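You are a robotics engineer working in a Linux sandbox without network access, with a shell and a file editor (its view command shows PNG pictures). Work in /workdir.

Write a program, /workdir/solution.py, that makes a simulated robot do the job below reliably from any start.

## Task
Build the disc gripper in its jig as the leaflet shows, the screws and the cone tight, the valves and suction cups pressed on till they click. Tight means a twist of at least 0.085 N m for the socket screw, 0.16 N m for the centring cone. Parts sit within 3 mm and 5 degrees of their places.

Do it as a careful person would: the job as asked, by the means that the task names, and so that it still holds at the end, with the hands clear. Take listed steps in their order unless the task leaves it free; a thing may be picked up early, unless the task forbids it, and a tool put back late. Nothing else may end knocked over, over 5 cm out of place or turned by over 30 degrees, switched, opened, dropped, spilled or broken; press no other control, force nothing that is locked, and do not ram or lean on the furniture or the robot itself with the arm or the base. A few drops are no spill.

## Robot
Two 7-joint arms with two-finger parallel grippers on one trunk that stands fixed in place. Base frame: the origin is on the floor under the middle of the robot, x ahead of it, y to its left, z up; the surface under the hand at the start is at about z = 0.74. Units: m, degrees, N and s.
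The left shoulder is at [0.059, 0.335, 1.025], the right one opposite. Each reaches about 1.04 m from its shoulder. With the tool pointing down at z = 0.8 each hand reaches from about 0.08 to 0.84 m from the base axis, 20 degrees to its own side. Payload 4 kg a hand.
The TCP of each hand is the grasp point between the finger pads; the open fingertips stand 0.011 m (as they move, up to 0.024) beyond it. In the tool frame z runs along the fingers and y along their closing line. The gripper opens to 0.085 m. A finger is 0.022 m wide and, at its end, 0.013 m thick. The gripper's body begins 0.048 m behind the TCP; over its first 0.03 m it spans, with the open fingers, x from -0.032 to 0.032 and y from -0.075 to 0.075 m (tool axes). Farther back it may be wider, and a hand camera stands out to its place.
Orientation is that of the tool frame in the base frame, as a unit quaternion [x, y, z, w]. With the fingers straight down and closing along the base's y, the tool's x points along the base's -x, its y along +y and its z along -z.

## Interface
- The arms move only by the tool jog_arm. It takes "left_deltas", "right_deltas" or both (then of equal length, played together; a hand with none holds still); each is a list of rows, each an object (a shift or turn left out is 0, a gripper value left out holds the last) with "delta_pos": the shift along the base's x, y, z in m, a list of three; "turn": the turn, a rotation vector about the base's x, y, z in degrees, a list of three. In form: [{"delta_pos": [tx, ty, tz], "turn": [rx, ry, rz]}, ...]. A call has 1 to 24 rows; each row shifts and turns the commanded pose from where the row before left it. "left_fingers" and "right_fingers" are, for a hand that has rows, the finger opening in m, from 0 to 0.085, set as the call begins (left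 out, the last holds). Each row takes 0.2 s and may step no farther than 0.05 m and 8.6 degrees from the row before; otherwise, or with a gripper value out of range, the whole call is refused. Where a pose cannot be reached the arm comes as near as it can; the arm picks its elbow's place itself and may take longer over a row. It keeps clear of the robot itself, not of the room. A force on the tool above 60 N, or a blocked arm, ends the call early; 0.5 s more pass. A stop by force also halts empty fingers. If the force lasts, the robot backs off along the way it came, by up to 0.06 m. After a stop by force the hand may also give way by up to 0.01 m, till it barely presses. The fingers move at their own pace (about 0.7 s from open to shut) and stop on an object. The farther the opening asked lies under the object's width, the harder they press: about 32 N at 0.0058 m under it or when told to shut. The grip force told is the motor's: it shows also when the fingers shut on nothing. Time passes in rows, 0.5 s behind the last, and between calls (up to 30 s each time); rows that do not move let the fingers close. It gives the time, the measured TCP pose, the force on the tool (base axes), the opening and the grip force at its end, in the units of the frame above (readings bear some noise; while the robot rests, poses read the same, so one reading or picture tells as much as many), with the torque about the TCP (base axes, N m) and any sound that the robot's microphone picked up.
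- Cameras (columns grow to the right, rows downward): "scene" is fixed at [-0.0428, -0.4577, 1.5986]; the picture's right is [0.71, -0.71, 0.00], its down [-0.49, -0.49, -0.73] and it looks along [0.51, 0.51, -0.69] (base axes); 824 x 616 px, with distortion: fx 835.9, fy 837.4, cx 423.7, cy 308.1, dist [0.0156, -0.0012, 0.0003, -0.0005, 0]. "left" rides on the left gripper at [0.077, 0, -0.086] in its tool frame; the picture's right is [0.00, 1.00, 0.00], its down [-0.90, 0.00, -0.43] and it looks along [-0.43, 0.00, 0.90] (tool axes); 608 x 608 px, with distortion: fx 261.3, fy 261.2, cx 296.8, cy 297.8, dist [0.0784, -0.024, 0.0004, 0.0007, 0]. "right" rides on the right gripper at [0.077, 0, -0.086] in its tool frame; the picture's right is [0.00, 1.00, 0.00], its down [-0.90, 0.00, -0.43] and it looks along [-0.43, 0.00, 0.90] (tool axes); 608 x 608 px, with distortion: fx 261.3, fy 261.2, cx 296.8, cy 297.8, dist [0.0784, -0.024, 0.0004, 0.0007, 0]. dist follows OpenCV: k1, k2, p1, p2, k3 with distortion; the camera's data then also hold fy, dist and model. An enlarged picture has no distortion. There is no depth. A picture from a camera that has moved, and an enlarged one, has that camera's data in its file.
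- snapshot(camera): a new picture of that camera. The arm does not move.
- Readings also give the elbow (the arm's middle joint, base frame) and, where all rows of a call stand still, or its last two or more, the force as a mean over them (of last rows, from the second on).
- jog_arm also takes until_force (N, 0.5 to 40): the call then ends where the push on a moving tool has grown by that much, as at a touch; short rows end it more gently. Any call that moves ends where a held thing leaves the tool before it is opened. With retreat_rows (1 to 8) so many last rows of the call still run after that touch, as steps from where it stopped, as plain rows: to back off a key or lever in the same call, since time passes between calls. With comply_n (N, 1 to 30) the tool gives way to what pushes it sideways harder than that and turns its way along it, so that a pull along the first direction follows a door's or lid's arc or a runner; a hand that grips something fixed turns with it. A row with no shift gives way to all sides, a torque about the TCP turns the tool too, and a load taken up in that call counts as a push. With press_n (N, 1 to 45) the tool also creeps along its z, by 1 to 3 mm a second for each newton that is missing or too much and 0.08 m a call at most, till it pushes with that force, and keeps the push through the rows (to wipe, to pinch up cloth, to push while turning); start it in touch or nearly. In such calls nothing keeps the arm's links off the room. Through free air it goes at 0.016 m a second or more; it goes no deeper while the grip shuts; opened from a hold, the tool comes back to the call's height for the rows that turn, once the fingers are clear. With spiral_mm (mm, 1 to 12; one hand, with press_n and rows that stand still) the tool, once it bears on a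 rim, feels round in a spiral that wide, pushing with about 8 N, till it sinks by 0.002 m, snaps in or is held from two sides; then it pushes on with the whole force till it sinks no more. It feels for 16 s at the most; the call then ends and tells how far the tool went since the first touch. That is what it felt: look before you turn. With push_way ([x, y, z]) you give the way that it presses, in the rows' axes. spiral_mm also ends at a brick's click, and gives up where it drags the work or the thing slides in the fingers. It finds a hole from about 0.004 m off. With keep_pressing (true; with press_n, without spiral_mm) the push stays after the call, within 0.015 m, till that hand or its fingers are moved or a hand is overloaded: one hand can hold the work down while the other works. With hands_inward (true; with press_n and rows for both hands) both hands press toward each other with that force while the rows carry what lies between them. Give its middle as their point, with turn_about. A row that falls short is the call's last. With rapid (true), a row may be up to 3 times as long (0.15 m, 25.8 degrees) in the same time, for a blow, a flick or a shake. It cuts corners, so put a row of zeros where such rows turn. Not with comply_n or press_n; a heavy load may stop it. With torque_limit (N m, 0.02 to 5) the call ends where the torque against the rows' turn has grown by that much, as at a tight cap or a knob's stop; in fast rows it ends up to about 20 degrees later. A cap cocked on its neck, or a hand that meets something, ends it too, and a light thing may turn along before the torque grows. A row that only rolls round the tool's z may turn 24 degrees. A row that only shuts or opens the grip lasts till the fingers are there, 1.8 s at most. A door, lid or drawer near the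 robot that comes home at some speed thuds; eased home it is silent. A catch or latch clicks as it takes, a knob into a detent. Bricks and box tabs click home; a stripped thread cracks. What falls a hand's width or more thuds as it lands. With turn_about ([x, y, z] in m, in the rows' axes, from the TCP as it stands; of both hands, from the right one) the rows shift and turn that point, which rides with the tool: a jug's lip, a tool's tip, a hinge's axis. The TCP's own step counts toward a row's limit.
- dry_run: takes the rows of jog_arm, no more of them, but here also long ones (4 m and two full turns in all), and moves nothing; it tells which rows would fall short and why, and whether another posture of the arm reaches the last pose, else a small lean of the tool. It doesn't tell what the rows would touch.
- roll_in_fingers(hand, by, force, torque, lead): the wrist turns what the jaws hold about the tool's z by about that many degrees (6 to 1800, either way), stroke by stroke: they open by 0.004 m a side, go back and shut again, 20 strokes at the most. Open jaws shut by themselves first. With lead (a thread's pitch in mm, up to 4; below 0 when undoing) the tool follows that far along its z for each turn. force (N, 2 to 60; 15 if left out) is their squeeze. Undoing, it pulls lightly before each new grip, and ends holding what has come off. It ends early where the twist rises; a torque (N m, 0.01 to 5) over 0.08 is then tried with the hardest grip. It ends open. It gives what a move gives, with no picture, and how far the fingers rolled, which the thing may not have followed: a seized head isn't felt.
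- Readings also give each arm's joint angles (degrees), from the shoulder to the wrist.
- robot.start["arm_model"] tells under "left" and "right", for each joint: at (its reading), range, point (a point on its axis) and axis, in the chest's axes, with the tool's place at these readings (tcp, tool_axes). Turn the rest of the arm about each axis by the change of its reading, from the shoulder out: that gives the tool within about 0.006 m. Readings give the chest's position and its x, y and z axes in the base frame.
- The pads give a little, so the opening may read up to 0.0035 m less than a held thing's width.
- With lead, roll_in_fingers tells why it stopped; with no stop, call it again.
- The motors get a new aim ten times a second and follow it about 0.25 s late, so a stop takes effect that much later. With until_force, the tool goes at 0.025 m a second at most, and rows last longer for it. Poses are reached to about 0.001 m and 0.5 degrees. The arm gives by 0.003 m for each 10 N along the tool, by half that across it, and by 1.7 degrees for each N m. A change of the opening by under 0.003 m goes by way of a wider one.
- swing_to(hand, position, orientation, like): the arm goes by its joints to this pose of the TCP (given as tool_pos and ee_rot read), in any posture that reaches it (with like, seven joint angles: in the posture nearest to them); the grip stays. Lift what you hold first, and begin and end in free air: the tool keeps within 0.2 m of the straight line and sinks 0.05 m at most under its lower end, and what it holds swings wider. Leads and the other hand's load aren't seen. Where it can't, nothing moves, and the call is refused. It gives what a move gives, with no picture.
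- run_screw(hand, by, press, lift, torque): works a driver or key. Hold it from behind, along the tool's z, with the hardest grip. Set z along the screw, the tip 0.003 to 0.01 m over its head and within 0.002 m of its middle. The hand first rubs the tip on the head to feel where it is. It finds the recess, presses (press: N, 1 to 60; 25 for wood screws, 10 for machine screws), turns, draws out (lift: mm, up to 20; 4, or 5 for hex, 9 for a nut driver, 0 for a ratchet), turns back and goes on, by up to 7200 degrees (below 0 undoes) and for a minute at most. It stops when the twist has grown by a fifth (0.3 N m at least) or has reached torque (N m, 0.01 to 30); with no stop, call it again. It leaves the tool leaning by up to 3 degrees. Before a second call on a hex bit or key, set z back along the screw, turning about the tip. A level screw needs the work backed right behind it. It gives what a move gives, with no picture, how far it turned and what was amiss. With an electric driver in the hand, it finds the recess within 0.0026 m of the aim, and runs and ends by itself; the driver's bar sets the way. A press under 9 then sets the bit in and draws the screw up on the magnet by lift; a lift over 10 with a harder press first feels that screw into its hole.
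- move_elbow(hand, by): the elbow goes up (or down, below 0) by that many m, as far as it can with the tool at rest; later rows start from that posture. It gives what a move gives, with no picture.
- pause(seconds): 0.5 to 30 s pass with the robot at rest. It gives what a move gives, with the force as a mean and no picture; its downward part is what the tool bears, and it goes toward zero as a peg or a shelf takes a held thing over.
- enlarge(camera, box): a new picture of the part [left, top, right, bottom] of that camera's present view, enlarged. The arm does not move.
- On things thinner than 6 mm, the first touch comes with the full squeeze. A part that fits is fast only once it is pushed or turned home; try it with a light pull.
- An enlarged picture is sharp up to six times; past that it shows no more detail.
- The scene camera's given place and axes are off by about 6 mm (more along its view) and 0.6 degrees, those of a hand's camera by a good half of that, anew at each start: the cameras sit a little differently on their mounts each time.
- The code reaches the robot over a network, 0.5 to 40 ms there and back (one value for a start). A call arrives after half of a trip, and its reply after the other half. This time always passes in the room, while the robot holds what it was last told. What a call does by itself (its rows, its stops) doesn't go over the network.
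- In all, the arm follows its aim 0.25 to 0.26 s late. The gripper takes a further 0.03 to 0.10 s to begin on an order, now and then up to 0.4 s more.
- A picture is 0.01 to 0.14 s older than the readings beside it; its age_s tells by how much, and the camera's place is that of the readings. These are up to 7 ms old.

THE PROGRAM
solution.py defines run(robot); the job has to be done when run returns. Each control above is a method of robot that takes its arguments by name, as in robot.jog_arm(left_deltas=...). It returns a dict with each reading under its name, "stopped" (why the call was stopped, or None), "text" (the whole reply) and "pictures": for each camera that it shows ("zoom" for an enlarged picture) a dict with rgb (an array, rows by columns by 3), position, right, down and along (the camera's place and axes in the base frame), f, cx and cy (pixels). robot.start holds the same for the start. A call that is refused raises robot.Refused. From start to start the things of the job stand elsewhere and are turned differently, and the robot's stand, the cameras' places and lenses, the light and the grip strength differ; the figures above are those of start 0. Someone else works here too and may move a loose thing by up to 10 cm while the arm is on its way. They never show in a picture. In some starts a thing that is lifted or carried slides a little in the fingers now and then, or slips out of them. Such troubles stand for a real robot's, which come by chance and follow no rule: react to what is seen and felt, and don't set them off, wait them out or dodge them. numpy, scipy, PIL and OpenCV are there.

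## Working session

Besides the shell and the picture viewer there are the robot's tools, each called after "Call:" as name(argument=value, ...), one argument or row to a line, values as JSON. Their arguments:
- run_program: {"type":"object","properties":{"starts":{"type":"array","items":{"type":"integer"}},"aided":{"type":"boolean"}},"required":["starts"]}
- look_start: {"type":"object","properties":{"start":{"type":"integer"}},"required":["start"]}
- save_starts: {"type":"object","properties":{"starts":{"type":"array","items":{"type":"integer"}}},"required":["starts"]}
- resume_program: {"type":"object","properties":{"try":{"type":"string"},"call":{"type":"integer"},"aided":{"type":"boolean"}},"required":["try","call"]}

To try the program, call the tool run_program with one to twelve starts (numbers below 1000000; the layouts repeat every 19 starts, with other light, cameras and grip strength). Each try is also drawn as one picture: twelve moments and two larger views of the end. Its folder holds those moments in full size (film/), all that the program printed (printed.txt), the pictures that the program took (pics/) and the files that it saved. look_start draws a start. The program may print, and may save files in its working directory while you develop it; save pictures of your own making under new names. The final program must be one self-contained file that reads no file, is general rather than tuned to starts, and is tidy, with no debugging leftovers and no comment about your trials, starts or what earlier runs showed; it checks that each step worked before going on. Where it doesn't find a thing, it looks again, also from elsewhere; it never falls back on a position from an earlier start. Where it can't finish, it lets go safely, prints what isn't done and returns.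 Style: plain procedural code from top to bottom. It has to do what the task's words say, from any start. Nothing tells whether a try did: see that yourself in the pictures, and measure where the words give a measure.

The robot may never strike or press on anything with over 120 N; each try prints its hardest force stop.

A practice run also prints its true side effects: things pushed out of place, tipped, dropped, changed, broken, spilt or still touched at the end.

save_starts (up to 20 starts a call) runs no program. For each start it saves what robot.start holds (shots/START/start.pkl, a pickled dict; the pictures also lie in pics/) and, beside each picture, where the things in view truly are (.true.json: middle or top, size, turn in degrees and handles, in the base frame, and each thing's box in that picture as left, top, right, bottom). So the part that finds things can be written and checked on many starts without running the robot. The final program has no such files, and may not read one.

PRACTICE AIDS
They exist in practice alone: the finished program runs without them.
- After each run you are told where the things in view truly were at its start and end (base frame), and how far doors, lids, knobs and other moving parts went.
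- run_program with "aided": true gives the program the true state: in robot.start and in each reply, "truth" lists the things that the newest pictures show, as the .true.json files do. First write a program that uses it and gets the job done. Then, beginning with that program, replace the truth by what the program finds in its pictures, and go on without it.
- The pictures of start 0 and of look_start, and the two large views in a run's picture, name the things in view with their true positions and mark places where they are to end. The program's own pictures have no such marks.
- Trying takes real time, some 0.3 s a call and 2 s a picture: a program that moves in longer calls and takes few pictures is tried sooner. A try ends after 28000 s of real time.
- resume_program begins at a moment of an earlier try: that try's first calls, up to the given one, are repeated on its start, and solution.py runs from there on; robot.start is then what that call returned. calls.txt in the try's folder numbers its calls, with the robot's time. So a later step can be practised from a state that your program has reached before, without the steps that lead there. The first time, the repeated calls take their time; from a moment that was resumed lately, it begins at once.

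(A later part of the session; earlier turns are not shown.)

```bash
cd /workdir && cat p_head.py p_arm.py p_parts.py
```

```text
"""Builds the disc gripper in its jig with two arms and their hand cameras.

Lengths are in metres and angles in degrees, except in the part drawings, which are in millimetres.
A pose is a 4 x 4 matrix in the base frame.
"""
from dataclasses import dataclass
from itertools import product
from types import SimpleNamespace

import cv2
import numpy as np
from scipy import ndimage
from scipy.optimize import least_squares
from scipy.spatial import cKDTree
from scipy.spatial.transform import Rotation

MM = 0.001
UP = np.array([0.0, 0.0, 1.0])


# ---------------------------------------------------------------- poses

def pose_of(position=(0, 0, 0), turn=None):
    pose = np.eye(4)
    pose[:3, 3] = position
    if turn is not None:
        pose[:3, :3] = turn
    return pose


def rotation(vector):
    return Rotation.from_rotvec(np.asarray(vector, float), degrees=True).as_matrix()


def rotation_vector(turn):
    return Rotation.from_matrix(turn).as_rotvec(degrees=True)


def upright(position, yaw=0.0):
    return pose_of(position, rotation([0, 0, yaw]))


def shifted(pose, shift):
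    return pose_of(pose[:3, 3] + shift, pose[:3, :3])


def at_height(pose, z):
    return shifted(pose, UP * (z - pose[2, 3]))


def nudged(pose, change):
    """The pose shifted by change[:3] and turned about its own origin by change[3:]."""
    return pose_of(pose[:3, 3] + change[:3], rotation(change[3:]) @ pose[:3, :3])


def difference(pose, origin):
    return np.r_[pose[:3, 3] - origin[:3, 3], rotation_vector(pose[:3, :3] @ origin[:3, :3].T)]


def transform(pose, points):
    return np.asarray(points, float) @ pose[:3, :3].T + pose[:3, 3]


def inverse(pose):
    return pose_of(-pose[:3, :3].T @ pose[:3, 3], pose[:3, :3].T)


def unit(vectors):
    return vectors / (np.linalg.norm(vectors, axis=-1, keepdims=True) + 1e-12)


def wrap(angle, period=360.0):
    return (angle + period / 2) % period - period / 2


def yaw_of(pose):
    return np.degrees(np.arctan2(-pose[0, 1], pose[1, 1]))


def lean_of(pose):
    return np.degrees(np.arccos(np.clip(pose[2, 2], -1, 1)))


def levelled(pose, limit=2.0):
    return upright(pose[:3, 3], yaw_of(pose)) if lean_of(pose) < limit else pose



# ---------------------------------------------------------------- moving the arms

TABLE = 0.74
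DOWN = rotation([0, 180, 0])
CAMERA_MOUNT = pose_of([0.0766, 0, -0.0866], rotation([0, -25.5, 0]) @ rotation([0, 0, 90]))
LENS = np.array([[261.3, 0, 296.8], [0, 261.2, 297.8], [0, 0, 1]])
DISTORTION = np.array([0.0784, -0.024, 0.0004, 0.0007, 0])
WRIST_TO_TCP = 0.3095
UPPER_ARM, FOREARM = 0.421, 0.314
ARM_LENGTH = 0.724
HOVER = 0.045
LEANS = (0, 12, -12, 24, -24)
STEEP_LEANS = (0, 15, -15, 35, -35, 45, 55)
LEAST_ROOM = 0.0007
GIVE = 0.00055
KEY_LENGTH = 0.107
RECESS = 0.0043
LEAD = 0.001
SCREW_TORQUE = 0.16
CONE_TORQUE = 0.25


class Trouble(Exception):
    """A step did not go as planned, and may be tried again."""


class Refusal(Trouble):
    """The robot has refused a call, and nothing has moved."""


class GiveUp(Exception):
    """The job cannot be finished."""


def forget(job, part):
    """Strikes the part off the list of known things, so that it is looked for again."""
    job.things.remove(part)
    job.last_seen = middle_of(part)


def lost(job, part, what):
    """A place that has come to nothing twice is passed over in the search, till all others have been tried."""
    forget(job, part)
    job.duds.append(job.last_seen)
    return Trouble(f"the {part.kind.name} {what}")


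def tool_pose(position, yaw, lean=(0, 0, 0)):
    return pose_of(position, rotation(lean) @ rotation([0, 0, yaw]) @ DOWN)


def tool_lean(pose):
    return unit(np.cross(-UP, pose[:3, 2])) * (180 - lean_of(pose))


def wrist_of(pose):
    return pose[:3, 3] - WRIST_TO_TCP * pose[:3, 2]


def bearing(hand, position):
    return np.degrees(np.arctan2(position[1] - hand.shoulder[1], position[0] - hand.shoulder[0]))


def wrist_roll(hand, pose):
    """How far the tool is turned from the middle of the wrist's travel."""
    yaw = yaw_of(pose_of(turn=rotation(-tool_lean(pose)) @ pose[:3, :3]))
    return wrap(yaw - bearing(hand, wrist_of(pose)) - 160 * hand.sign)


def tool_yaw(hand, pose):
    """The tool's yaw, counted on through the wrist's travel."""
    return wrist_roll(hand, pose) + bearing(hand, wrist_of(pose)) + 160 * hand.sign


def stretch(hand, pose):
    return np.linalg.norm(wrist_of(pose) - hand.shoulder)


def wrist_bend(hand, pose):
    """The angle between forearm and fingers, with the elbow up."""
    length, line = stretch(hand, pose), unit(wrist_of(pose) - hand.shoulder)
    along = (FOREARM ** 2 + length ** 2 - UPPER_ARM ** 2) / (2 * length * FOREARM)
    forearm = line * along - unit(UP - line[2] * line) * np.sqrt(1 - along ** 2)
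    return np.degrees(np.arccos(forearm @ pose[:3, 2]))


def read_pose(reply, side):
    return pose_of(reply[side + "_tool_pos"], Rotation.from_quat(reply[side + "_ee_rot"]).as_matrix())


def new_hand(reply, side):
    """pose: where the hand was sent. readings: how many readings that belief rests on. missed: poses it fell short of."""
    sign = 1 if side == "left" else -1
    return SimpleNamespace(side=side, sign=sign, shoulder=np.array([0.06, 0.33 * sign, 1.025]), mount=CAMERA_MOUNT,
                           pose=read_pose(reply, side), readings=0, missed=[],
                           opening=reply[side + "_opening"], part=None, grip=None, width=0)


def blend_in(hand, reading):
    """Weighs a noisy reading against where the hand was sent."""
    change = difference(reading, hand.pose)
    far_off = np.linalg.norm(change[:3]) > 4.5 * MM or np.linalg.norm(change[3:]) > 1.5
    hand.readings = 1 if far_off else hand.readings + 1
    hand.pose = nudged(hand.pose, change / np.repeat([hand.readings, min(hand.readings, 2)], 3))


def command(job, hand, control, moves=True, /, **arguments):
    """Runs one of the robot's controls and takes in the hand's readings."""
    try:
        reply = job.reply = getattr(job.robot, control)(**arguments)
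    except job.robot.Refused as refusal:
        hand.pose, hand.readings = read_pose(job.reply, hand.side), 0
        raise Refusal(f"the robot refused a move: {refusal}")
    reading = read_pose(reply, hand.side)
    if "until_force" in arguments and "row's line" in reply["text"]:
        hand.pose, hand.readings = at_height(hand.pose, reading[2, 3]), 1
    elif reply["stopped"] or control != "jog_arm" or "press_n" in arguments or "out of reach" in reply["text"]:
        hand.pose, hand.readings = reading, 0
    elif moves and np.linalg.norm(reply[hand.side + "_force"]) < 3:
        blend_in(hand, reading)
    hand.opening = reply[hand.side + "_opening"]
    job.clicked |= "snap" in reply["text"]
    if hand.part and (hand.opening < hand.width - 0.005 or "left the tool" in reply["text"]):
        part, hand.part = hand.part, None
        part.pose = hand.pose @ hand.grip
        raise lost(job, part, "has slipped from the fingers")
    return reply


def poses_between(hand, start, end, shares):
    yaws = tool_yaw(hand, start), tool_yaw(hand, end)
    if np.linalg.norm(difference(end, start)[3:]) < 20 and abs(wrist_roll(hand, start)) > 170:
        yaws = yaws[0], yaws[0] + wrap(yaws[1] - yaws[0])
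    return [tool_pose((1 - s) * start[:3, 3] + s * end[:3, 3], (1 - s) * yaws[0] + s * yaws[1],
                      (1 - s) * tool_lean(start) + s * tool_lean(end)) for s in shares]


def rows_through(hand, corners, step):
    """Rows that lead through the poses, easing in and out of each leg, rounded as the robot rounds them."""
    poses = [hand.pose]
    for end in corners:
        sketch = poses_between(hand, poses[-1], end, np.linspace(0, 1, 5))
        legs = np.array([difference(b, a) for a, b in zip(sketch, sketch[1:])])
        size = 4 * max(np.linalg.norm(legs[:, :3], axis=1).max() / step, np.linalg.norm(legs[:, 3:], axis=1).max() / 8)
        count = int(np.ceil(size))
        paces = np.r_[0.5, np.ones(count - 1), 0.5] if count > 2 else np.ones(count)
        poses += poses_between(hand, poses[-1], end, np.cumsum(paces) / max(paces.sum(), 1))
    rows, reached = [], hand.pose
    for pose in poses[1:]:
        change = difference(pose, reached)
        rows.append(np.r_[change[:3].round(4), change[3:].round(1)])
        reached = nudged(reached, rows[-1])
    return rows


def move(job, hand, *corners, step=0.035, fingers=None, rest=1, **options):
    """Moves through the poses in straight lines. Tells whether a touch that it felt for has stopped it."""
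    changes = rows_through(hand, corners, step) + [np.zeros(6)] * rest
    if fingers is not None:
        options[hand.side + "_fingers"] = float(fingers)
    for first in range(0, len(changes), 24):
        batch = changes[first:first + 24]
        for change in batch:
            hand.pose = nudged(hand.pose, change)
        options[hand.side + "_deltas"] = [{"delta_pos": c[:3].tolist(), "turn": c[3:].tolist()} for c in batch]
        if command(job, hand, "jog_arm", np.any(batch), **options)["stopped"]:
            if not options.keys() & {"until_force", "press_n", "torque_limit"}:
                raise Trouble(f"the {hand.side} arm was stopped: {job.reply['stopped']}")
            return True
        if "out of reach" in job.reply["text"]:
            break
    return False


def set_fingers(job, hand, opening):
    move(job, hand, fingers=opening, rest=5)
    return hand.opening


# ---------------------------------------------------------------- looking with a hand's camera

def enlarged(job, hand, box):
    """What a picture shows is measured from the hand's pose, so later readings may hardly change that pose."""
    hand.readings = max(hand.readings, 20)
    picture = job.robot.enlarge(camera=hand.side, box=[int(round(v)) for v in box])["pictures"]["zoom"]
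    return {"rgb": np.asarray(picture["rgb"]), "f": picture["f"], "centre": np.array([picture["cx"], picture["cy"]]),
            "pose": hand.pose @ hand.mount}


def view_of(job, hand, point, radius):
    """An enlarged picture of what lies within the radius of the point."""
    local = transform(inverse(hand.pose @ hand.mount), point)
    pixel = cv2.projectPoints(local[None], np.zeros(3), np.zeros(3), LENS, DISTORTION)[0].ravel()
    half = np.clip(LENS[0, 0] * radius / local[2], 50, 300)
    u, v = np.clip(pixel, half, 608 - half)
    return enlarged(job, hand, (u - half, v - half, u + half, v + half))


def pad_edges(opening):
    """The sharp edges of both finger pads, in the tool frame (mm)."""
    ends = []
    for side in (-1, 1):
        face, joint, back = (side * (opening / 2 + depth) for depth in (0.08, 1.66, 6.72))
        ends += [((11, y, -12.7), (11, y, 18)) for y in (face, joint, back)]
        ends += [((11, face, -13.7), (11, back, -13.7)), ((10, face, -13.7), (-10, face, -13.7)),
                 ((-11, face, -13.7), (-11, joint + side, -13.7)), ((-11, face, -12.7), (-11, face, 18)),
                 ((10, face + side / 2, 21.96), (10, back - side / 2, 21.96))]
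    return [strokes(*ends)]


def calibrate(job, hand):
    """Finds how the camera really sits on the hand, from a picture of the hand's own pads."""
    set_fingers(job, hand, 0.03)
    view = view_of(job, hand, transform(hand.pose, [0, 0, 0.003]), 0.029)
    view["pose"] = CAMERA_MOUNT
    pads = pad_edges(30.26)
    depths = [pose_of(CAMERA_MOUNT[:3, 2] * depth * MM) for depth in range(-12, 13)]
    seen, share = refine(view, pads, search(view, pads, depths, 0.009, level=False), [0.003] * 3 + [0.5] * 3)
    if share > 0.8:
        hand.mount = pose_of(turn=rotation([0, -0.12, 0])) @ inverse(seen) @ CAMERA_MOUNT
    return share > 0.8


JIG = [pocket(oblong(25.1, 37.1), 41), prism(oblong(56.2, 68.3), 26, 41, "top"),
       prism(oblong(78.3, 98.2), 0, 26, "top"), prism(oblong(23.3, 145.9), 0, 7.2, "top"),
       hole(4.4, 10.1, (0, 62)), hole(4.4, 10.1, (0, -62))]
RACK = [lathe([(11.9, 33), (11.9, 60.3)], rings=[1]), hole(4.7, 60.3), prism(oblong(40, 159, (0, 44.5)), 0, 33, "top"),
        prism(oblong(23.2, 202, (0, 44.5)), 0, 6, "top"), hole(4.6, 9, (0, -46.8)), hole(4.6, 9, (0, 135.8)),
        hole(3.25, 33, (0, 64.5)), hole(3.25, 33, (0, 104.5))]
HANDLE = rounded_box((16, 69.4, 20.4), (0, 0, 107), 5.5)
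KEY = [HANDLE, prism(oblong(15, 68), 98, 116, ""), lathe([(2.6, 0.6), (2.6, 97)], rings=[0])]
TIP_CORNERS = np.c_[spokes(2.85, -90, 6)[:4], np.full(4, -0.15)]
KEY_TIP = [strokes(*zip(TIP_CORNERS, TIP_CORNERS[1:]), pieces=16), strokes(*zip(TIP_CORNERS, TIP_CORNERS - [0, 0, 6]))]
BLOCK = ([lathe([(28.05, 17.8), (28.05, 38)]), prism(oblong(36, 24), 1.5, 17.8, "bottom sides"),
          prism(oblong(33, 21), 0, 1.5, "bottom")]
         + [peg(3, 38, 50.4, at, 1.07) for at in spokes(19.05, 90, 2)]
         + [hole(2.93, 38, at) for at in spokes(19.05, 0, 2)])
PLATE_OUTLINE = [rotation([0, 0, 45 + 90 * quarter])[:2, :2] @ corner for quarter in range(4)
                 for corner in [(24.05, -24.05), (32, -11.05), (74, -11.05), (81.8, -7.8), (85, 0), (81.8, 7.8),
                                (74, 11.05), (32, 11.05)]]
NIPPLES, POSTS = spokes(45, 45), spokes(74, 45)
PLATE = ([prism(PLATE_OUTLINE, 0, 8, "top"), peg(3.45, 8, 21.8, (0, 0), 0.5)] + [hole(3.27, 8, at) for at in spokes(19)]
         + [peg(2.93, 8, 17.5, at, 0.7) for at in NIPPLES] + [peg(3.95, 8, 38.4, at) for at in POSTS])
SCREW = [lathe([(2.5, 0), (3.05, 0.7), (3.05, 15.86), (4.88, 15.86), (4.88, 21.5), (4.63, 21.9)], rings=[0, 3, 5]),
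         hole(3.28, 21.9)]
SCREW_HEAD = [lathe([(4.88, 15.86), (4.88, 21.5), (4.63, 21.9)], rings=[1, 2]), hole(3.28, 21.9)]
HEXAGON = [strokes(*zip(*(np.c_[spokes(2.95, first, 6), np.full(6, 21.4)] for first in (0, 60))), pieces=4)]
CONE = [lathe([(11, 0), (11, 17.8), (18.78, 17.8), (18.78, 30), (18.16, 31.1), (5.47, 48.55)], rings=[2, 4, 5]),
        hole(10.2, 0), hole(5.1, 0)]
VALVE = [lathe([(7, 1), (7, 10.85), (7.53, 11.15), (7.53, 23.2), (6.76, 24.4)], rings=[0, 2, 4])]
SPRING = [lathe([(6.6, 1.5), (6.6, 21.35)]), hole(5.12, 21.65)]
CUP = [lathe([(8, 0), (8, 9.5), (12.53, 12.5), (8.3, 16.3), (13, 21.95), (12.7, 22.4), (5.2, 16.25)], rings=[0, 2, 4]),
       hole(4.2, 16.55), hole(4.1, 0)]


def kind_of(name, drawing, tint, count, repeat=0, match=0.6, rests=(0,), slants=(), **lengths):
    """What the program knows of one kind of thing.

    repeat: the turn after which it looks the same (0 if round).
    match: the share of its edges that a picture must show for it to count as seen.
    rests: the tilts of its axis in which it can be left on the bench. slants: others in which it may be found.
    bare: how much of its foot lacks the tint.
    width: across the grip. band: the stretch of its axis with that width. hold: the TCP's height over its foot.
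    gap: how high over its seat it is lined up. back: how far the hand steps back there to see past it.
    entry: if it bears higher than this over its seat, it has missed the opening.
    home: if it bears lower than this, it has surely found the opening.
    """
    lengths = {"back": 0, "bare": 0, "home": lengths.get("entry", 0), **lengths}
    lengths = {name: np.multiply(length, MM) for name, length in lengths.items()}
    points = np.unique(np.vstack([np.zeros(3), *slices_of(drawing, 12)]).round(2), axis=0) * MM
    return SimpleNamespace(name=name, drawing=drawing, points=points, tint=tint, count=count, repeat=repeat,
                           match=match, rests=rests, slants=slants, **lengths)


KINDS = {kind.name: kind for kind in [
    kind_of("jig", JIG, "grey", 1, 180, 0.5, radius=75, height=40),
    kind_of("rack", RACK, "grey", 1, 360, 0.5, radius=60, height=60),
    kind_of("key", KEY, "orange", 1, 360, 0.3, (0, 87, 180), (55, 72, 103, 120, 150), radius=36, height=117, bare=97,
            width=16, band=(99, 115), hold=101, gap=55, entry=20),
    kind_of("block", BLOCK, "blue", 1, 180, 0.5, (0, 90), (42, 58, 156, 180), radius=28, height=50,
            width=56, band=(18, 38), hold=41, gap=24, back=35, entry=8),
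    kind_of("plate", PLATE, "grey", 1, 90, 0.5, (0,), (10, 20, 30), radius=85, height=38,
            width=68, hold=18.5, gap=20, back=40, entry=6),
    kind_of("screw", SCREW, "black", 2, 0, 0.35, (0, 83, 180), radius=5, height=22,
            width=10, band=(16, 22), hold=35.5, gap=18, back=50, entry=4.5, home=-10),
    kind_of("cone", CONE, "grey", 1, 0, 0.5, (0, 90), (126,), radius=19, height=48,
            width=37, band=(18, 30), hold=36, gap=22, back=50, entry=9),
    kind_of("valve", VALVE, "red", 4, 0, 0.5, (0, 90, 180), radius=7.5, height=24, bare=11,
            width=14.8, band=(11, 24), hold=29, gap=17, back=55, entry=6, home=3),
    kind_of("spring", SPRING, "grey", 4, 0, 0.33, (0, 90), radius=7, height=22,
            width=13.7, band=(3, 21), hold=28, gap=41, back=50, entry=12),
    kind_of("cup", CUP, "orange", 4, 0, 0.5, (0, 90, 180), radius=13, height=22,
            width=25, band=(12, 22), hold=29, gap=18, back=50, entry=6, home=2.5)]}
RACK_TOP = 0.033
KEY_HOME = upright([0, 0, 0.025])
IN_RACK = [("key", KEY_HOME), ("screw", upright([0, 0.0645, 0.024])), ("screw", upright([0, 0.1045, 0.024]))]
```

```bash
cd /workdir && cat p_scan.py
```

```text
# ---------------------------------------------------------------- seeing a thing from close by

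@dataclass(eq=False)
class Thing:
    """A part or fixture that has been found.

    level: the height of what it lies on. doubtful: it needs a closer look before a hand takes it.
    turns: how far it has been screwed in.
    """
    kind: SimpleNamespace
    pose: np.ndarray
    level: float = TABLE
    mounted: bool = False
    racked: bool = False
    doubtful: bool = False
    turns: float = 0


def named(job, name):
    return [thing for thing in job.things if thing.kind.name == name]


def missing(job):
    return [name for name, kind in KINDS.items() if len(named(job, name)) < kind.count]


def is_loose(thing):
    return not (thing.mounted or thing.racked)


def is_standing(thing):
    return lean_of(thing.pose) < 2


def middle_of(thing):
    return transform(thing.pose, [0, 0, thing.kind.height - min(thing.kind.height / 2, 0.015)])


def neighbours(job, thing, gap):
    """The loose things within the gap of this one, nearest first."""
    def distance(other):
        return np.linalg.norm((middle_of(other) - middle_of(thing))[:2]) - other.kind.radius - thing.kind.radius

    return sorted((other for other in job.things if other is not thing and is_loose(other) and distance(other) < gap),
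                  key=distance)


def resting(kind, place, turn):
    """The pose in which a thing that is turned like this lies over the place and touches its level."""
    middle = turn @ [0, 0, kind.height - min(kind.height / 2, 0.015)]
    return pose_of(place - np.r_[middle[:2], (kind.points @ turn[2]).min()], turn)


def shapes_round(job, thing):
    """What may hide parts of the thing: the fingers and its neighbours."""
    for hand in job.hands:
        if hand.part:
            hand.part.pose = hand.pose @ hand.grip
    near = [(other.kind.drawing, other.pose) for other in job.things if other is not thing
            and np.linalg.norm(other.pose[:2, 3] - thing.pose[:2, 3]) < thing.kind.radius + other.kind.radius + 0.09]
    return near + [(hand_shapes(hand.opening), hand.pose) for hand in job.hands
                   if np.linalg.norm(hand.pose[:3, 3] - thing.pose[:3, 3]) < 0.22]


def shows_coils(view, pose):
    """Whether light and dark stripes follow each other up a spring's near side, as they do not on a bare post."""
    eye = transform(inverse(pose), view["pose"][:3, 3])
    lines = spokes(6.6, np.degrees(np.arctan2(eye[1], eye[0])) - 40, 36)[:9]
    points = np.array([[(x, y, z) for z in np.arange(3, 17, 0.2)] for x, y in lines]) * MM
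    light = log_brightness(view, transform(pose, points))
    return np.median(np.abs(ndimage.gaussian_filter1d(light, 1.5) - ndimage.gaussian_filter1d(light, 7))) > 0.035


def measure(job, hand, thing, strict=False):
    """Looks at a thing whose pose is nearly known and corrects its pose. Tells whether it was seen."""
    kind = thing.kind
    view = view_of(job, hand, middle_of(thing), np.hypot(kind.radius, min(kind.height, 0.05) / 3) + 0.009)
    others = shapes_round(job, thing)
    has_yaw = kind.repeat or abs(lean_of(thing.pose) - 90) < 60
    spread, fits = [0.002, 0.002, 0.002, 0.2, 0.2, 2 if has_yaw else 0.01], []
    for yaws, rises in ((range(-4, 5, 2), (-1.2, 1.2)), (range(-3, 4, 2), (0,))):
        guesses = [nudged(thing.pose, np.array([0, 0, rise * MM, 0, 0, yaw]))
                   for yaw in (yaws if has_yaw else [0]) for rise in rises]
        fits.append(refine(view, kind.drawing, search(view, kind.drawing, guesses, 0.006, others), spread, others))
        if strict or fits[-1][1] > 0.75:
            break
    pose, share = max(fits, key=lambda fit: fit[1])
    if kind.radius < 0.015 or kind.name in ("key", "jig"):
        sight = middle_of(thing) - view["pose"][:3, 3]
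        pose = shifted(pose, sight * (thing.pose[2, 3] - pose[2, 3]) / sight[2])
    seen = share >= kind.match * (1 if is_standing(thing) else 0.7) + 0.2 * strict
    if kind.name == "spring" and is_standing(thing) and pose[2, 3] > TABLE + 0.05:
        seen = seen and shows_coils(view, pose)
    if seen:
        thing.pose = pose
    return seen


def turns_at_rest(kind):
    """The ways in which a thing may be turned when it has fallen."""
    if kind.name == "key":
        return [rotation([0, 0, heading]) @ rotation([0, tilt, 0])
                for tilt in kind.rests[1:] + kind.slants for heading in range(0, 360, 6)]
    return [rotation([0, 0, heading]) @ rotation([0, tilt, 0]) @ rotation([0, 0, spin - heading * (tilt < 45)])
            for tilt in kind.rests + kind.slants
            for heading in range(0, 360, 360 if tilt % 180 == 0 else 45 if tilt < 45 else 15 if kind.repeat else 10)
            for spin in range(0, kind.repeat or 1, 90 if kind.name == "block" else 6)]


def laid_on(view, kind, pixel, level, turn):
    """The pose of a thing that is turned like this, touches the level, and has its middle at the pixel."""
    height = middle_of(Thing(kind, resting(kind, UP * level, turn)))[2]
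    return resting(kind, np.r_[ray_to_height(view, pixel, height)[:2], level], turn)


def settle(view, thing):
    """A thing that seems to lie nearly as it would on a flat floor is taken to lie just so."""
    miss = min((rest - lean_of(thing.pose) for rest in thing.kind.rests), key=abs)
    if abs(miss) < 8 and thing.kind.name != "plate":
        turn = rotation(unit(np.cross(UP, thing.pose[:3, 2])) * miss) @ thing.pose[:3, :3]
        thing.pose = laid_on(view, thing.kind, project(view, middle_of(thing)), thing.level, turn)


def evidence_for(job, view, thing):
    """How each pixel speaks for or against the thing's tinted portion, and its bare one, being there."""
    mat, tints = tints_of(view["rgb"], np.linalg.norm(middle_of(thing) - view["pose"][:3, 3]) / view["f"])
    tint = thing.kind.tint
    own = ndimage.binary_fill_holes(ndimage.binary_closing(tints[tint], np.ones((3, 3))))
    known, alike = np.zeros((2, *own.shape), bool)
    for drawing, pose in shapes_round(job, thing):
        covered = ndimage.binary_dilation(silhouette(view, slices_of(drawing, 2), pose))
        known |= covered
        if tint in ("grey", "black") or any(drawing is kind.drawing for kind in KINDS.values() if kind.tint == tint):
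            alike |= covered
    return (np.select([own & ~alike, mat & ~own], [1, -1], 0).astype(np.float32),
            np.select([mat | own, ~known], [-1, 1], 0).astype(np.float32))


def pin_contrast(view, pose):
    """How much lighter the places of the block's pins are than those of its holes."""
    spots = np.array([[(0, 19, 48), (0, -19, 48)], [(19, 0, 38), (-19, 0, 38)]]) * MM
    pins, holes = log_brightness(view, transform(pose, spots))
    return pins.mean() - holes.mean()


def spun_to_fit(view, pose, spread, others):
    """Finds how the block is turned about its axis, of which its outline tells little."""
    pose, _ = refine(view, BLOCK, search(view, BLOCK, [pose], 0.004, others), spread, others)
    spins = [pose @ upright([0, 0, 0], angle) for angle in range(0, 180, 6)]
    if lean_of(pose) < 120:
        spins = sorted(spins, key=lambda spin: -pin_contrast(view, spin))[:8]
    return search(view, BLOCK, spins, 0.003, others)


def fit_anyhow(job, view, thing, levels):
    """Fits a thing that may lie in any way, on one of the levels, to the picture's colours and edges.

    Gives the thing as it seems to lie and the area (mm2) that speaks for it, which is 0 if the fit is poor.
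    """
    kind, others = thing.kind, shapes_round(job, thing)
    per_mm, distance = min(1.0, 0.03 / kind.radius), np.linalg.norm(middle_of(thing) - view["pose"][:3, 3])
    small = shrunk(view, int(len(view["rgb"]) * per_mm * distance / view["f"] / MM))
    evidence, slices = evidence_for(job, small, thing), slices_of(kind.drawing, 1 / per_mm)
    span = int(min(0.012 + 0.7 * kind.radius, 0.033) / MM * per_mm)
    padded = [np.pad(layer, span) for layer in evidence]
    guesses, pixel, props = [], project(small, middle_of(thing)), cKDTree(obstacles(job, thing))

    def is_stable(pose):
        propped = props.query(transform(pose, kind.points))[0].min() < 0.01
        return kind.name != "key" or propped or min(abs(lean_of(pose) - rest) for rest in kind.rests) < 8

    for level, turn in product(levels, turns_at_rest(kind)):
        drawn = silhouette(small, slices, laid_on(small, kind, pixel, level, turn), kind.bare)
        votes = sum(cv2.matchTemplate(layer, np.float32(drawn == value), cv2.TM_CCORR)
                    for value, layer in zip((1, 2) if kind.bare else (1,), padded))
        slide = np.array(np.unravel_index(votes.argmax(), votes.shape))[::-1] - span
        guesses.append((votes.max(), level, laid_on(small, kind, pixel + slide, level, turn)))
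    fits = []
    spread = [0.003, 0.003, 0.12 * kind.radius, 4, 4, 5]
    for _, level, pose in sorted(guesses, key=lambda guess: (not is_stable(guess[2]), -guess[0]))[:16]:
        if kind.name == "block":
            pose = spun_to_fit(view, pose, spread, others)
        for picture in (small, small, view) if per_mm < 1 else (view,):
            pose, share = refine(picture, kind.drawing, pose, spread, others)
        drawn = silhouette(small, slices, pose, kind.bare)
        area = (evidence[0][drawn == 1].sum() + evidence[1][drawn == 2].sum()) / per_mm ** 2
        fringe = ndimage.binary_dilation(drawn, iterations=5) & ~ndimage.binary_dilation(drawn, iterations=2)
        good = (share > 0.7 * kind.match and area > 0.3 * np.count_nonzero(drawn) / per_mm ** 2
                and np.mean(evidence[0][fringe] > 0) < 0.4 and is_stable(pose)
                and (kind.name != "block" or lean_of(pose) > 20 or pin_contrast(view, pose) > 1))
        fits.append((Thing(kind, pose, level), max(area, 0) * (0.4 + share) * good))
    found, area = max(fits, key=lambda fit: fit[1])
    settle(view, found)
    found.doubtful = kind.name == "screw" and abs(lean_of(found.pose) - 90) > 60
    return found, area


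def size_in_view(kind):
    return max(kind.radius * 1.3, kind.height - 0.01) + 0.016


def look_over(job, hand, part):
    """Looks from close by how a part lies."""
    found, area = fit_anyhow(job, view_of(job, hand, middle_of(part), size_in_view(part.kind)), part, [part.level])
    if not area:
        raise lost(job, part, "is not where it was")
    part.pose, part.doubtful = found.pose, found.doubtful


def measure_grip(job, hand):
    """Looks at the part in the hand and corrects how it sits there. Tells whether it still sits well.

    The picture tells little of a small part's distance, so such a part is taken to have slid along its own axis.
    """
    kind, before = hand.part.kind, hand.grip
    view = view_of(job, hand, transform(hand.pose @ hand.grip, [0, 0, kind.height / 2 - 0.002]),
                   np.hypot(kind.radius, kind.height / 3) + 0.01)
    view["pose"] = hand.mount
    others = [(hand_shapes(hand.opening - MM), np.eye(4))]
    guesses = [hand.grip @ pose_of(-UP * slide * MM) for slide in range(-2, 18, 2)]
    grip = search(view, kind.drawing, guesses, 0.003, others, level=False)
    grip, share = refine_from_round(view, kind.drawing, grip, 0.0006,
                                    [0.002, 0.002, 0.002, 1, 2, 3 if kind.repeat else 0.01], others)
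    if kind.radius < 0.015:
        middle = transform(grip, [0, 0, kind.height / 2])
        sight, across = middle - hand.mount[:3, 3], np.cross(hand.grip[:3, 2], [0, 1, 0])
        grip = shifted(grip, sight * ((transform(hand.grip, [0, 0, kind.height / 2]) - middle) @ across) / (sight @ across))
    if share >= kind.match:
        hand.grip = grip
    return share >= kind.match and np.linalg.norm(grip[:3, 3] - before[:3, 3]) < 0.006


def see_handle(job, hand):
    """Finds how the key hangs in the fingers, from the outline of its yellow handle. Tells whether it was seen."""
    view = view_of(job, hand, transform(hand.pose, [0.002, 0, 0.005]), 0.052)
    view["pose"] = hand.mount
    red, green, blue = np.moveaxis(cv2.GaussianBlur(view["rgb"].astype(np.float32), (0, 0), 1.5), -1, 0)
    ways, side = spokes(1.0, 0, 36).T, np.sign(hand.grip[0, 1])

    def grip_of(x, z, swivel):
        turn = rotation([0, swivel, 0]) @ np.array([[0, side, 0], [side, 0, 0], [0, 0, -1]])
        return pose_of([x * MM, 0, z * MM], turn) @ pose_of(-UP * KEY_LENGTH)

    def misfit(values, outline):
        drawn = project(view, transform(grip_of(*values), HANDLE["hull"] * MM))
        return np.r_[(drawn @ ways).max(0) - outline, values / [2, 30, 10]]

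    for vivid in (0.125, 0.15, 0.18):
        yellow = (green - blue > vivid * (red + green + blue + 30)) & (green > 0.6 * red) & (green < red)
        labels, _ = ndimage.label(ndimage.binary_opening(yellow, iterations=3))
        pixels = np.argwhere((labels > 0) & (np.bincount(labels.ravel())[labels] > 2500))[:, ::-1]
        if len(pixels):
            fit = least_squares(misfit, np.zeros(3), loss="soft_l1", args=[(pixels @ ways).max(0)])
            if np.median(np.abs(fit.fun)) < 2.5:
                hand.grip = grip_of(*fit.x)
                return True
    return False


# ---------------------------------------------------------------- finding the things on the bench

CELL = 2.5 * MM
BENCH = np.stack(np.meshgrid(np.arange(0.2, 1.0, CELL), np.arange(-0.75, 0.75, CELL), [TABLE], indexing="ij"), -1)[:, :, 0]


def cells_of(points):
    index = np.round((points[..., :2] - BENCH[0, 0, :2]) / CELL).astype(int)
    return tuple(np.clip(index, 0, np.array(BENCH.shape[:2]) - 1).T)


def grown(cells, margin):
    size = 2 * int(round(margin / CELL)) + 1
    return cv2.dilate(cells.astype(np.uint8), cv2.getStructuringElement(cv2.MORPH_ELLIPSE, (size, size))) > 0


def bench_map(view):
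    """The view redrawn with one pixel for each cell of the bench, and the cells that it shows."""
    pixels, eye = project(view, BENCH).astype(np.float32), view["pose"][:3, 3]
    rgb = cv2.remap(cv2.GaussianBlur(view["rgb"], (0, 0), 1.2), pixels[..., 0], pixels[..., 1], cv2.INTER_LINEAR)
    return {"rgb": rgb, "f": (eye[2] - TABLE) / CELL, "centre": (eye - BENCH[0, 0])[1::-1] / CELL,
            "pose": pose_of(eye, [(0, 1, 0), (1, 0, 0), (0, 0, -1)]),
            "shown": in_picture(view, pixels) & (pixels[..., 1] < view["centre"][1] - 0.02 * view["f"])}


def shadow_of(kind, pose, bench):
    """The cells of the bench that a thing hides from the camera."""
    return silhouette(bench, slices_of(kind.drawing, 2.5), pose) > 0


def blobs_of(cells):
    """The patches that are no smaller than the smallest part."""
    labels, _ = ndimage.label(ndimage.binary_opening(ndimage.binary_fill_holes(cells), np.ones((2, 2))))
    return [labels == label for label in np.flatnonzero(np.bincount(labels.ravel())[1:] >= 8) + 1]


def mat_outline(mat):
    """The cells within the outline of the large patches of mat."""
    labels, _ = ndimage.label(ndimage.binary_opening(mat, np.ones((5, 5))))
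    cells = np.argwhere((labels > 0) & (np.bincount(labels.ravel())[labels] > 1000))
    inside = np.zeros(mat.shape, np.uint8)
    if len(cells):
        cv2.fillConvexPoly(inside, cv2.convexHull(cells[:, ::-1].astype(np.int32)), 1)
    return inside > 0


def fit_blob(view, bench, kind, blob):
    """Fits a standing thing of this kind to the patch. Gives the thing and by how much it passes as a match."""
    middle = BENCH[blob].mean(0)
    if not 0.45 < blob.sum() / shadow_of(kind, upright(middle), bench).sum() < 2.2:
        return None, 0
    guesses = []
    for yaw in range(0, kind.repeat or 1, 6):
        if yaw % 12 == 0:
            offset = middle - BENCH[shadow_of(kind, upright(middle, yaw), bench)].mean(0)
        guesses.append(upright(middle + offset, yaw))
    pose = search(view, kind.drawing, guesses, 0.003 + 0.25 * kind.radius)
    pose, share = refine(view, kind.drawing, pose, [0.003, 0.003, 1e-5, 0.01, 0.01, 3 if kind.repeat else 0.01])
    shadow = shadow_of(kind, pose, bench)
    overlap = (shadow & blob).sum() / (shadow | blob).sum()
    return Thing(kind, pose, mounted=kind.name in ("jig", "rack")), min(share - 0.5 * kind.match, overlap - 0.45)


def levels_behind(job, eye, cells):
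    """The heights on which a thing may lie that hides these cells of the bench from the eye."""
    rays = cells[::len(cells) // 9 + 1, None] + np.linspace(0, 0.3, 130)[:, None] * (eye - cells.mean(0))
    hidden = np.zeros(rays.shape[:2], bool)
    for thing in job.things:
        if thing.mounted and thing.kind.radius > 0.02:
            back = inverse(thing.pose)
            hidden |= hidden_by(thing.kind.drawing, transform(back, rays.reshape(-1, 3)) / MM,
                                transform(back, eye) / MM).reshape(hidden.shape)
    hits = np.where(hidden, rays[..., 2], 0).max(1)[hidden.any(1)]
    return [TABLE] + ([np.percentile(hits, 50, method="lower") + 0.001] if len(hits) else [])


def key_in_tube(job, view, place):
    """The key, if the handle that hides this place of the bench stands over the tube, however it is turned."""
    home = key_home(job)[:3, 3]
    tip = ray_to_height(view, project(view, place), home[2] + KEY_LENGTH) - UP * KEY_LENGTH
    if np.linalg.norm(tip - home) < 0.025:
        pose = search(view, [HANDLE], [upright(tip, yaw) for yaw in range(0, 180, 3)], 0.006)
        pose, share = refine(view, [HANDLE], pose, [0.003, 0.003, 1e-5, 0.01, 0.01, 3])
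        if share > 0.5:
            return Thing(KINDS["key"], pose, TABLE + RACK_TOP, racked=True)


def inspect_blob(job, hand, kind, blob):
    """Looks closely whether the patch is a thing of this kind, lying in any way."""
    if not 0.15 < blob.sum() * CELL ** 2 / (2 * kind.radius * max(2 * kind.radius, min(kind.height, 0.05))) < 4:
        return None, 0
    place = BENCH[blob].mean(0)
    view = view_of(job, hand, place, size_in_view(kind))
    if kind.name == "key" and named(job, "rack") and (key := key_in_tube(job, view, place)):
        return key, np.inf
    guess = Thing(kind, pose_of(place - middle_of(Thing(kind, np.eye(4)))))
    return fit_anyhow(job, view, guess, levels_behind(job, view["pose"][:3, 3], BENCH[blob]))


def in_rack(rack):
    return [Thing(KINDS[name], rack.pose @ home, TABLE + RACK_TOP, racked=True) for name, home in IN_RACK]


def take_stock(job, hand, closely):
    """Brings the list of things up to date with a view from above. Gives the middles of patches that it cuts."""
    view = enlarged(job, hand, (159, 13, 435, 289))
    bench = bench_map(view)
    mat, tints = tints_of(bench["rgb"], CELL, bench["shown"])
    known = {tint: np.zeros_like(mat) for tint in tints}

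    def account_for(thing):
        shadow = grown(shadow_of(thing.kind, thing.pose, bench), 0.004)
        for tint in {"grey", "black", thing.kind.tint, *(("red", "orange") if thing.kind.tint in ("red", "orange") else ())}:
            known[tint] |= shadow

    for thing in list(job.things):
        shadow = shadow_of(thing.kind, thing.pose, bench)
        if is_loose(thing) and (shadow & mat & ~tints["black"]).sum() > 0.7 * shadow.sum():
            job.things.remove(thing)
        else:
            account_for(thing)
    rim = grown(~bench["shown"], CELL)
    on_mat = ~grown(bench["shown"] & ~mat_outline(mat), 0.005)
    blobs = [(blob, tint) for tint, cells in tints.items() for blob in blobs_of(cells & ~known[tint])]
    cut = []
    for blob, tint in sorted(blobs, key=lambda pair: -pair[0].sum()):
        blob &= ~known[tint]
        if blob.sum() < 8 or on_mat[blob].mean() < 0.7 or (mat | known["grey"])[grown(blob, 0.008)].mean() < 0.1:
            continue
        if (blob & rim).any():
            cut += [BENCH[blob].mean(0)] if closely or tint != "black" else []
            continue
        kinds = [kind for kind in KINDS.values() if kind.tint == tint and (kind.name in missing(job) or not closely)]
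        fits = [inspect_blob(job, hand, kind, blob) if closely and kind.name not in ("jig", "rack")
                else fit_blob(view, bench, kind, blob) for kind in kinds if closely or kind.name not in ("screw", "key")]
        found, margin = max(fits, key=lambda fit: fit[1], default=(None, 0))
        if margin > 0 and sum(np.linalg.norm(middle_of(found) - dud) < 0.01 for dud in job.duds) < 2:
            for thing in [found] + (in_rack(found) if found.kind.name == "rack" else []):
                job.things.append(thing)
                account_for(thing)
            for thing in neighbours(job, found, 0.015) if closely else ():
                look_over(job, hand, thing)
                account_for(thing)
    job.ground |= mat | (known["grey"] & bench["shown"])
    return cut


def lookout(hand, spot):
    """The pose from which the hand's camera looks down on the spot, as steeply as its reach allows."""
    outward = unit(np.cross(UP, hand.shoulder - spot))
    for lean in range(0, 40, 2):
        pose = pose_of(spot, rotation(outward * lean)) @ tool_pose([-0.07, 0, 0.355], 180 * hand.sign)
        if stretch(hand, pose) < ARM_LENGTH - 0.03:
            break
    return pose


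def scan(job, place, closely):
    spot = np.array([np.clip(place[0], 0.38, 0.78), np.clip(place[1], -0.6, 0.6), TABLE])
    hand = job.hands[0 if spot[1] >= 0 else 1]
    travel(job, hand, lookout(hand, spot))
    return take_stock(job, hand, closely)


def places_on_bench(xs, ys):
    """A grid of places, the left hand's first, in the order of a short path."""
    return [(x, y) for row, y in enumerate(ys) for x in xs[::(-1) ** row]]


def look_round(job, places, closely=True):
    """Scans the places, and then what their views cut, till nothing is missing."""
    cut = []
    for place in places:
        if missing(job) or not closely:
            cut += scan(job, place, closely)
    while cut and missing(job):
        place = cut.pop(0)
        if not job.ground[cells_of(place)]:
            scan(job, place, closely)
            cut = [other for other in cut if np.linalg.norm(other - place) > 0.06]


def look_in_places(job, guesses):
    """Looks whether a missing thing stands in one of the places that were made for it."""
    for thing in guesses:
        if thing.kind.name in missing(job) and not any(np.linalg.norm(other.pose[:3, 3] - thing.pose[:3, 3]) < 0.01
                                                       for other in named(job, thing.kind.name)):
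            choice = plan(job, [thing], [thing.pose], LEANS)
            if choice:
                travel(job, choice.hand, backed_off(choice.grasp), open_width(choice.width))
                if measure(job, choice.hand, thing, strict=True):
                    job.things.append(thing)


def look_again(job):
    """Searches for what is missing, first where it was last seen, then all over the bench; each time from elsewhere.

    A part may stay missing as long as a fallen one, which has to be moved anyway, may be lying on it.
    """
    aside = spokes(min(0.025 * job.mishaps, 0.08), 137 * job.mishaps)[0]
    look_round(job, job.last_seen[:2] + aside + np.vstack([(0, 0), spokes(0.16, 0)]))
    look_in_places(job, job.seats + [thing for rack in named(job, "rack") for thing in in_rack(rack)])
    look_round(job, places_on_bench((0.4, 0.56, 0.76), (0.6, 0.37, 0.12, -0.12, -0.37, -0.6)))
    if missing(job) and job.duds:
        job.duds = []
        look_again(job)
    may_hide = any(is_loose(thing) and not is_standing(thing) for thing in job.things)
    if {"jig", "rack"} & set(missing(job)) or missing(job) and not may_hide:
        raise GiveUp("these are not found: " + ", ".join(missing(job)))


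def far_wall(ground):
    """Points on whatever closes off the bench's far side, such as the leaflet, which leans away."""
    closed = ndimage.binary_opening(~ground & (BENCH[..., 0] > 0.55), np.ones((16, 3)))
    starts = np.where(closed, BENCH[..., 0], 2).min(0) + 2 * ~(ground & (BENCH[..., 0] < 0.6)).any(0)
    starts = ndimage.minimum_filter1d(ndimage.median_filter(starts, 41), 13)
    feet = [(x, y) for x, y in zip(starts[::5], BENCH[0, ::5, 1]) if x < 0.87 and abs(y) < 0.6]
    return np.array([(x + 0.3 * z, y, TABLE + z) for x, y in feet for z in np.arange(0, 0.28, 0.015)]).reshape(-1, 3)


def survey(job):
    look_round(job, places_on_bench((0.42, 0.7), (0.5, 0.25, 0.0, -0.25, -0.5)), closely=False)
    look_again(job)
    job.wall = far_wall(job.ground)
```

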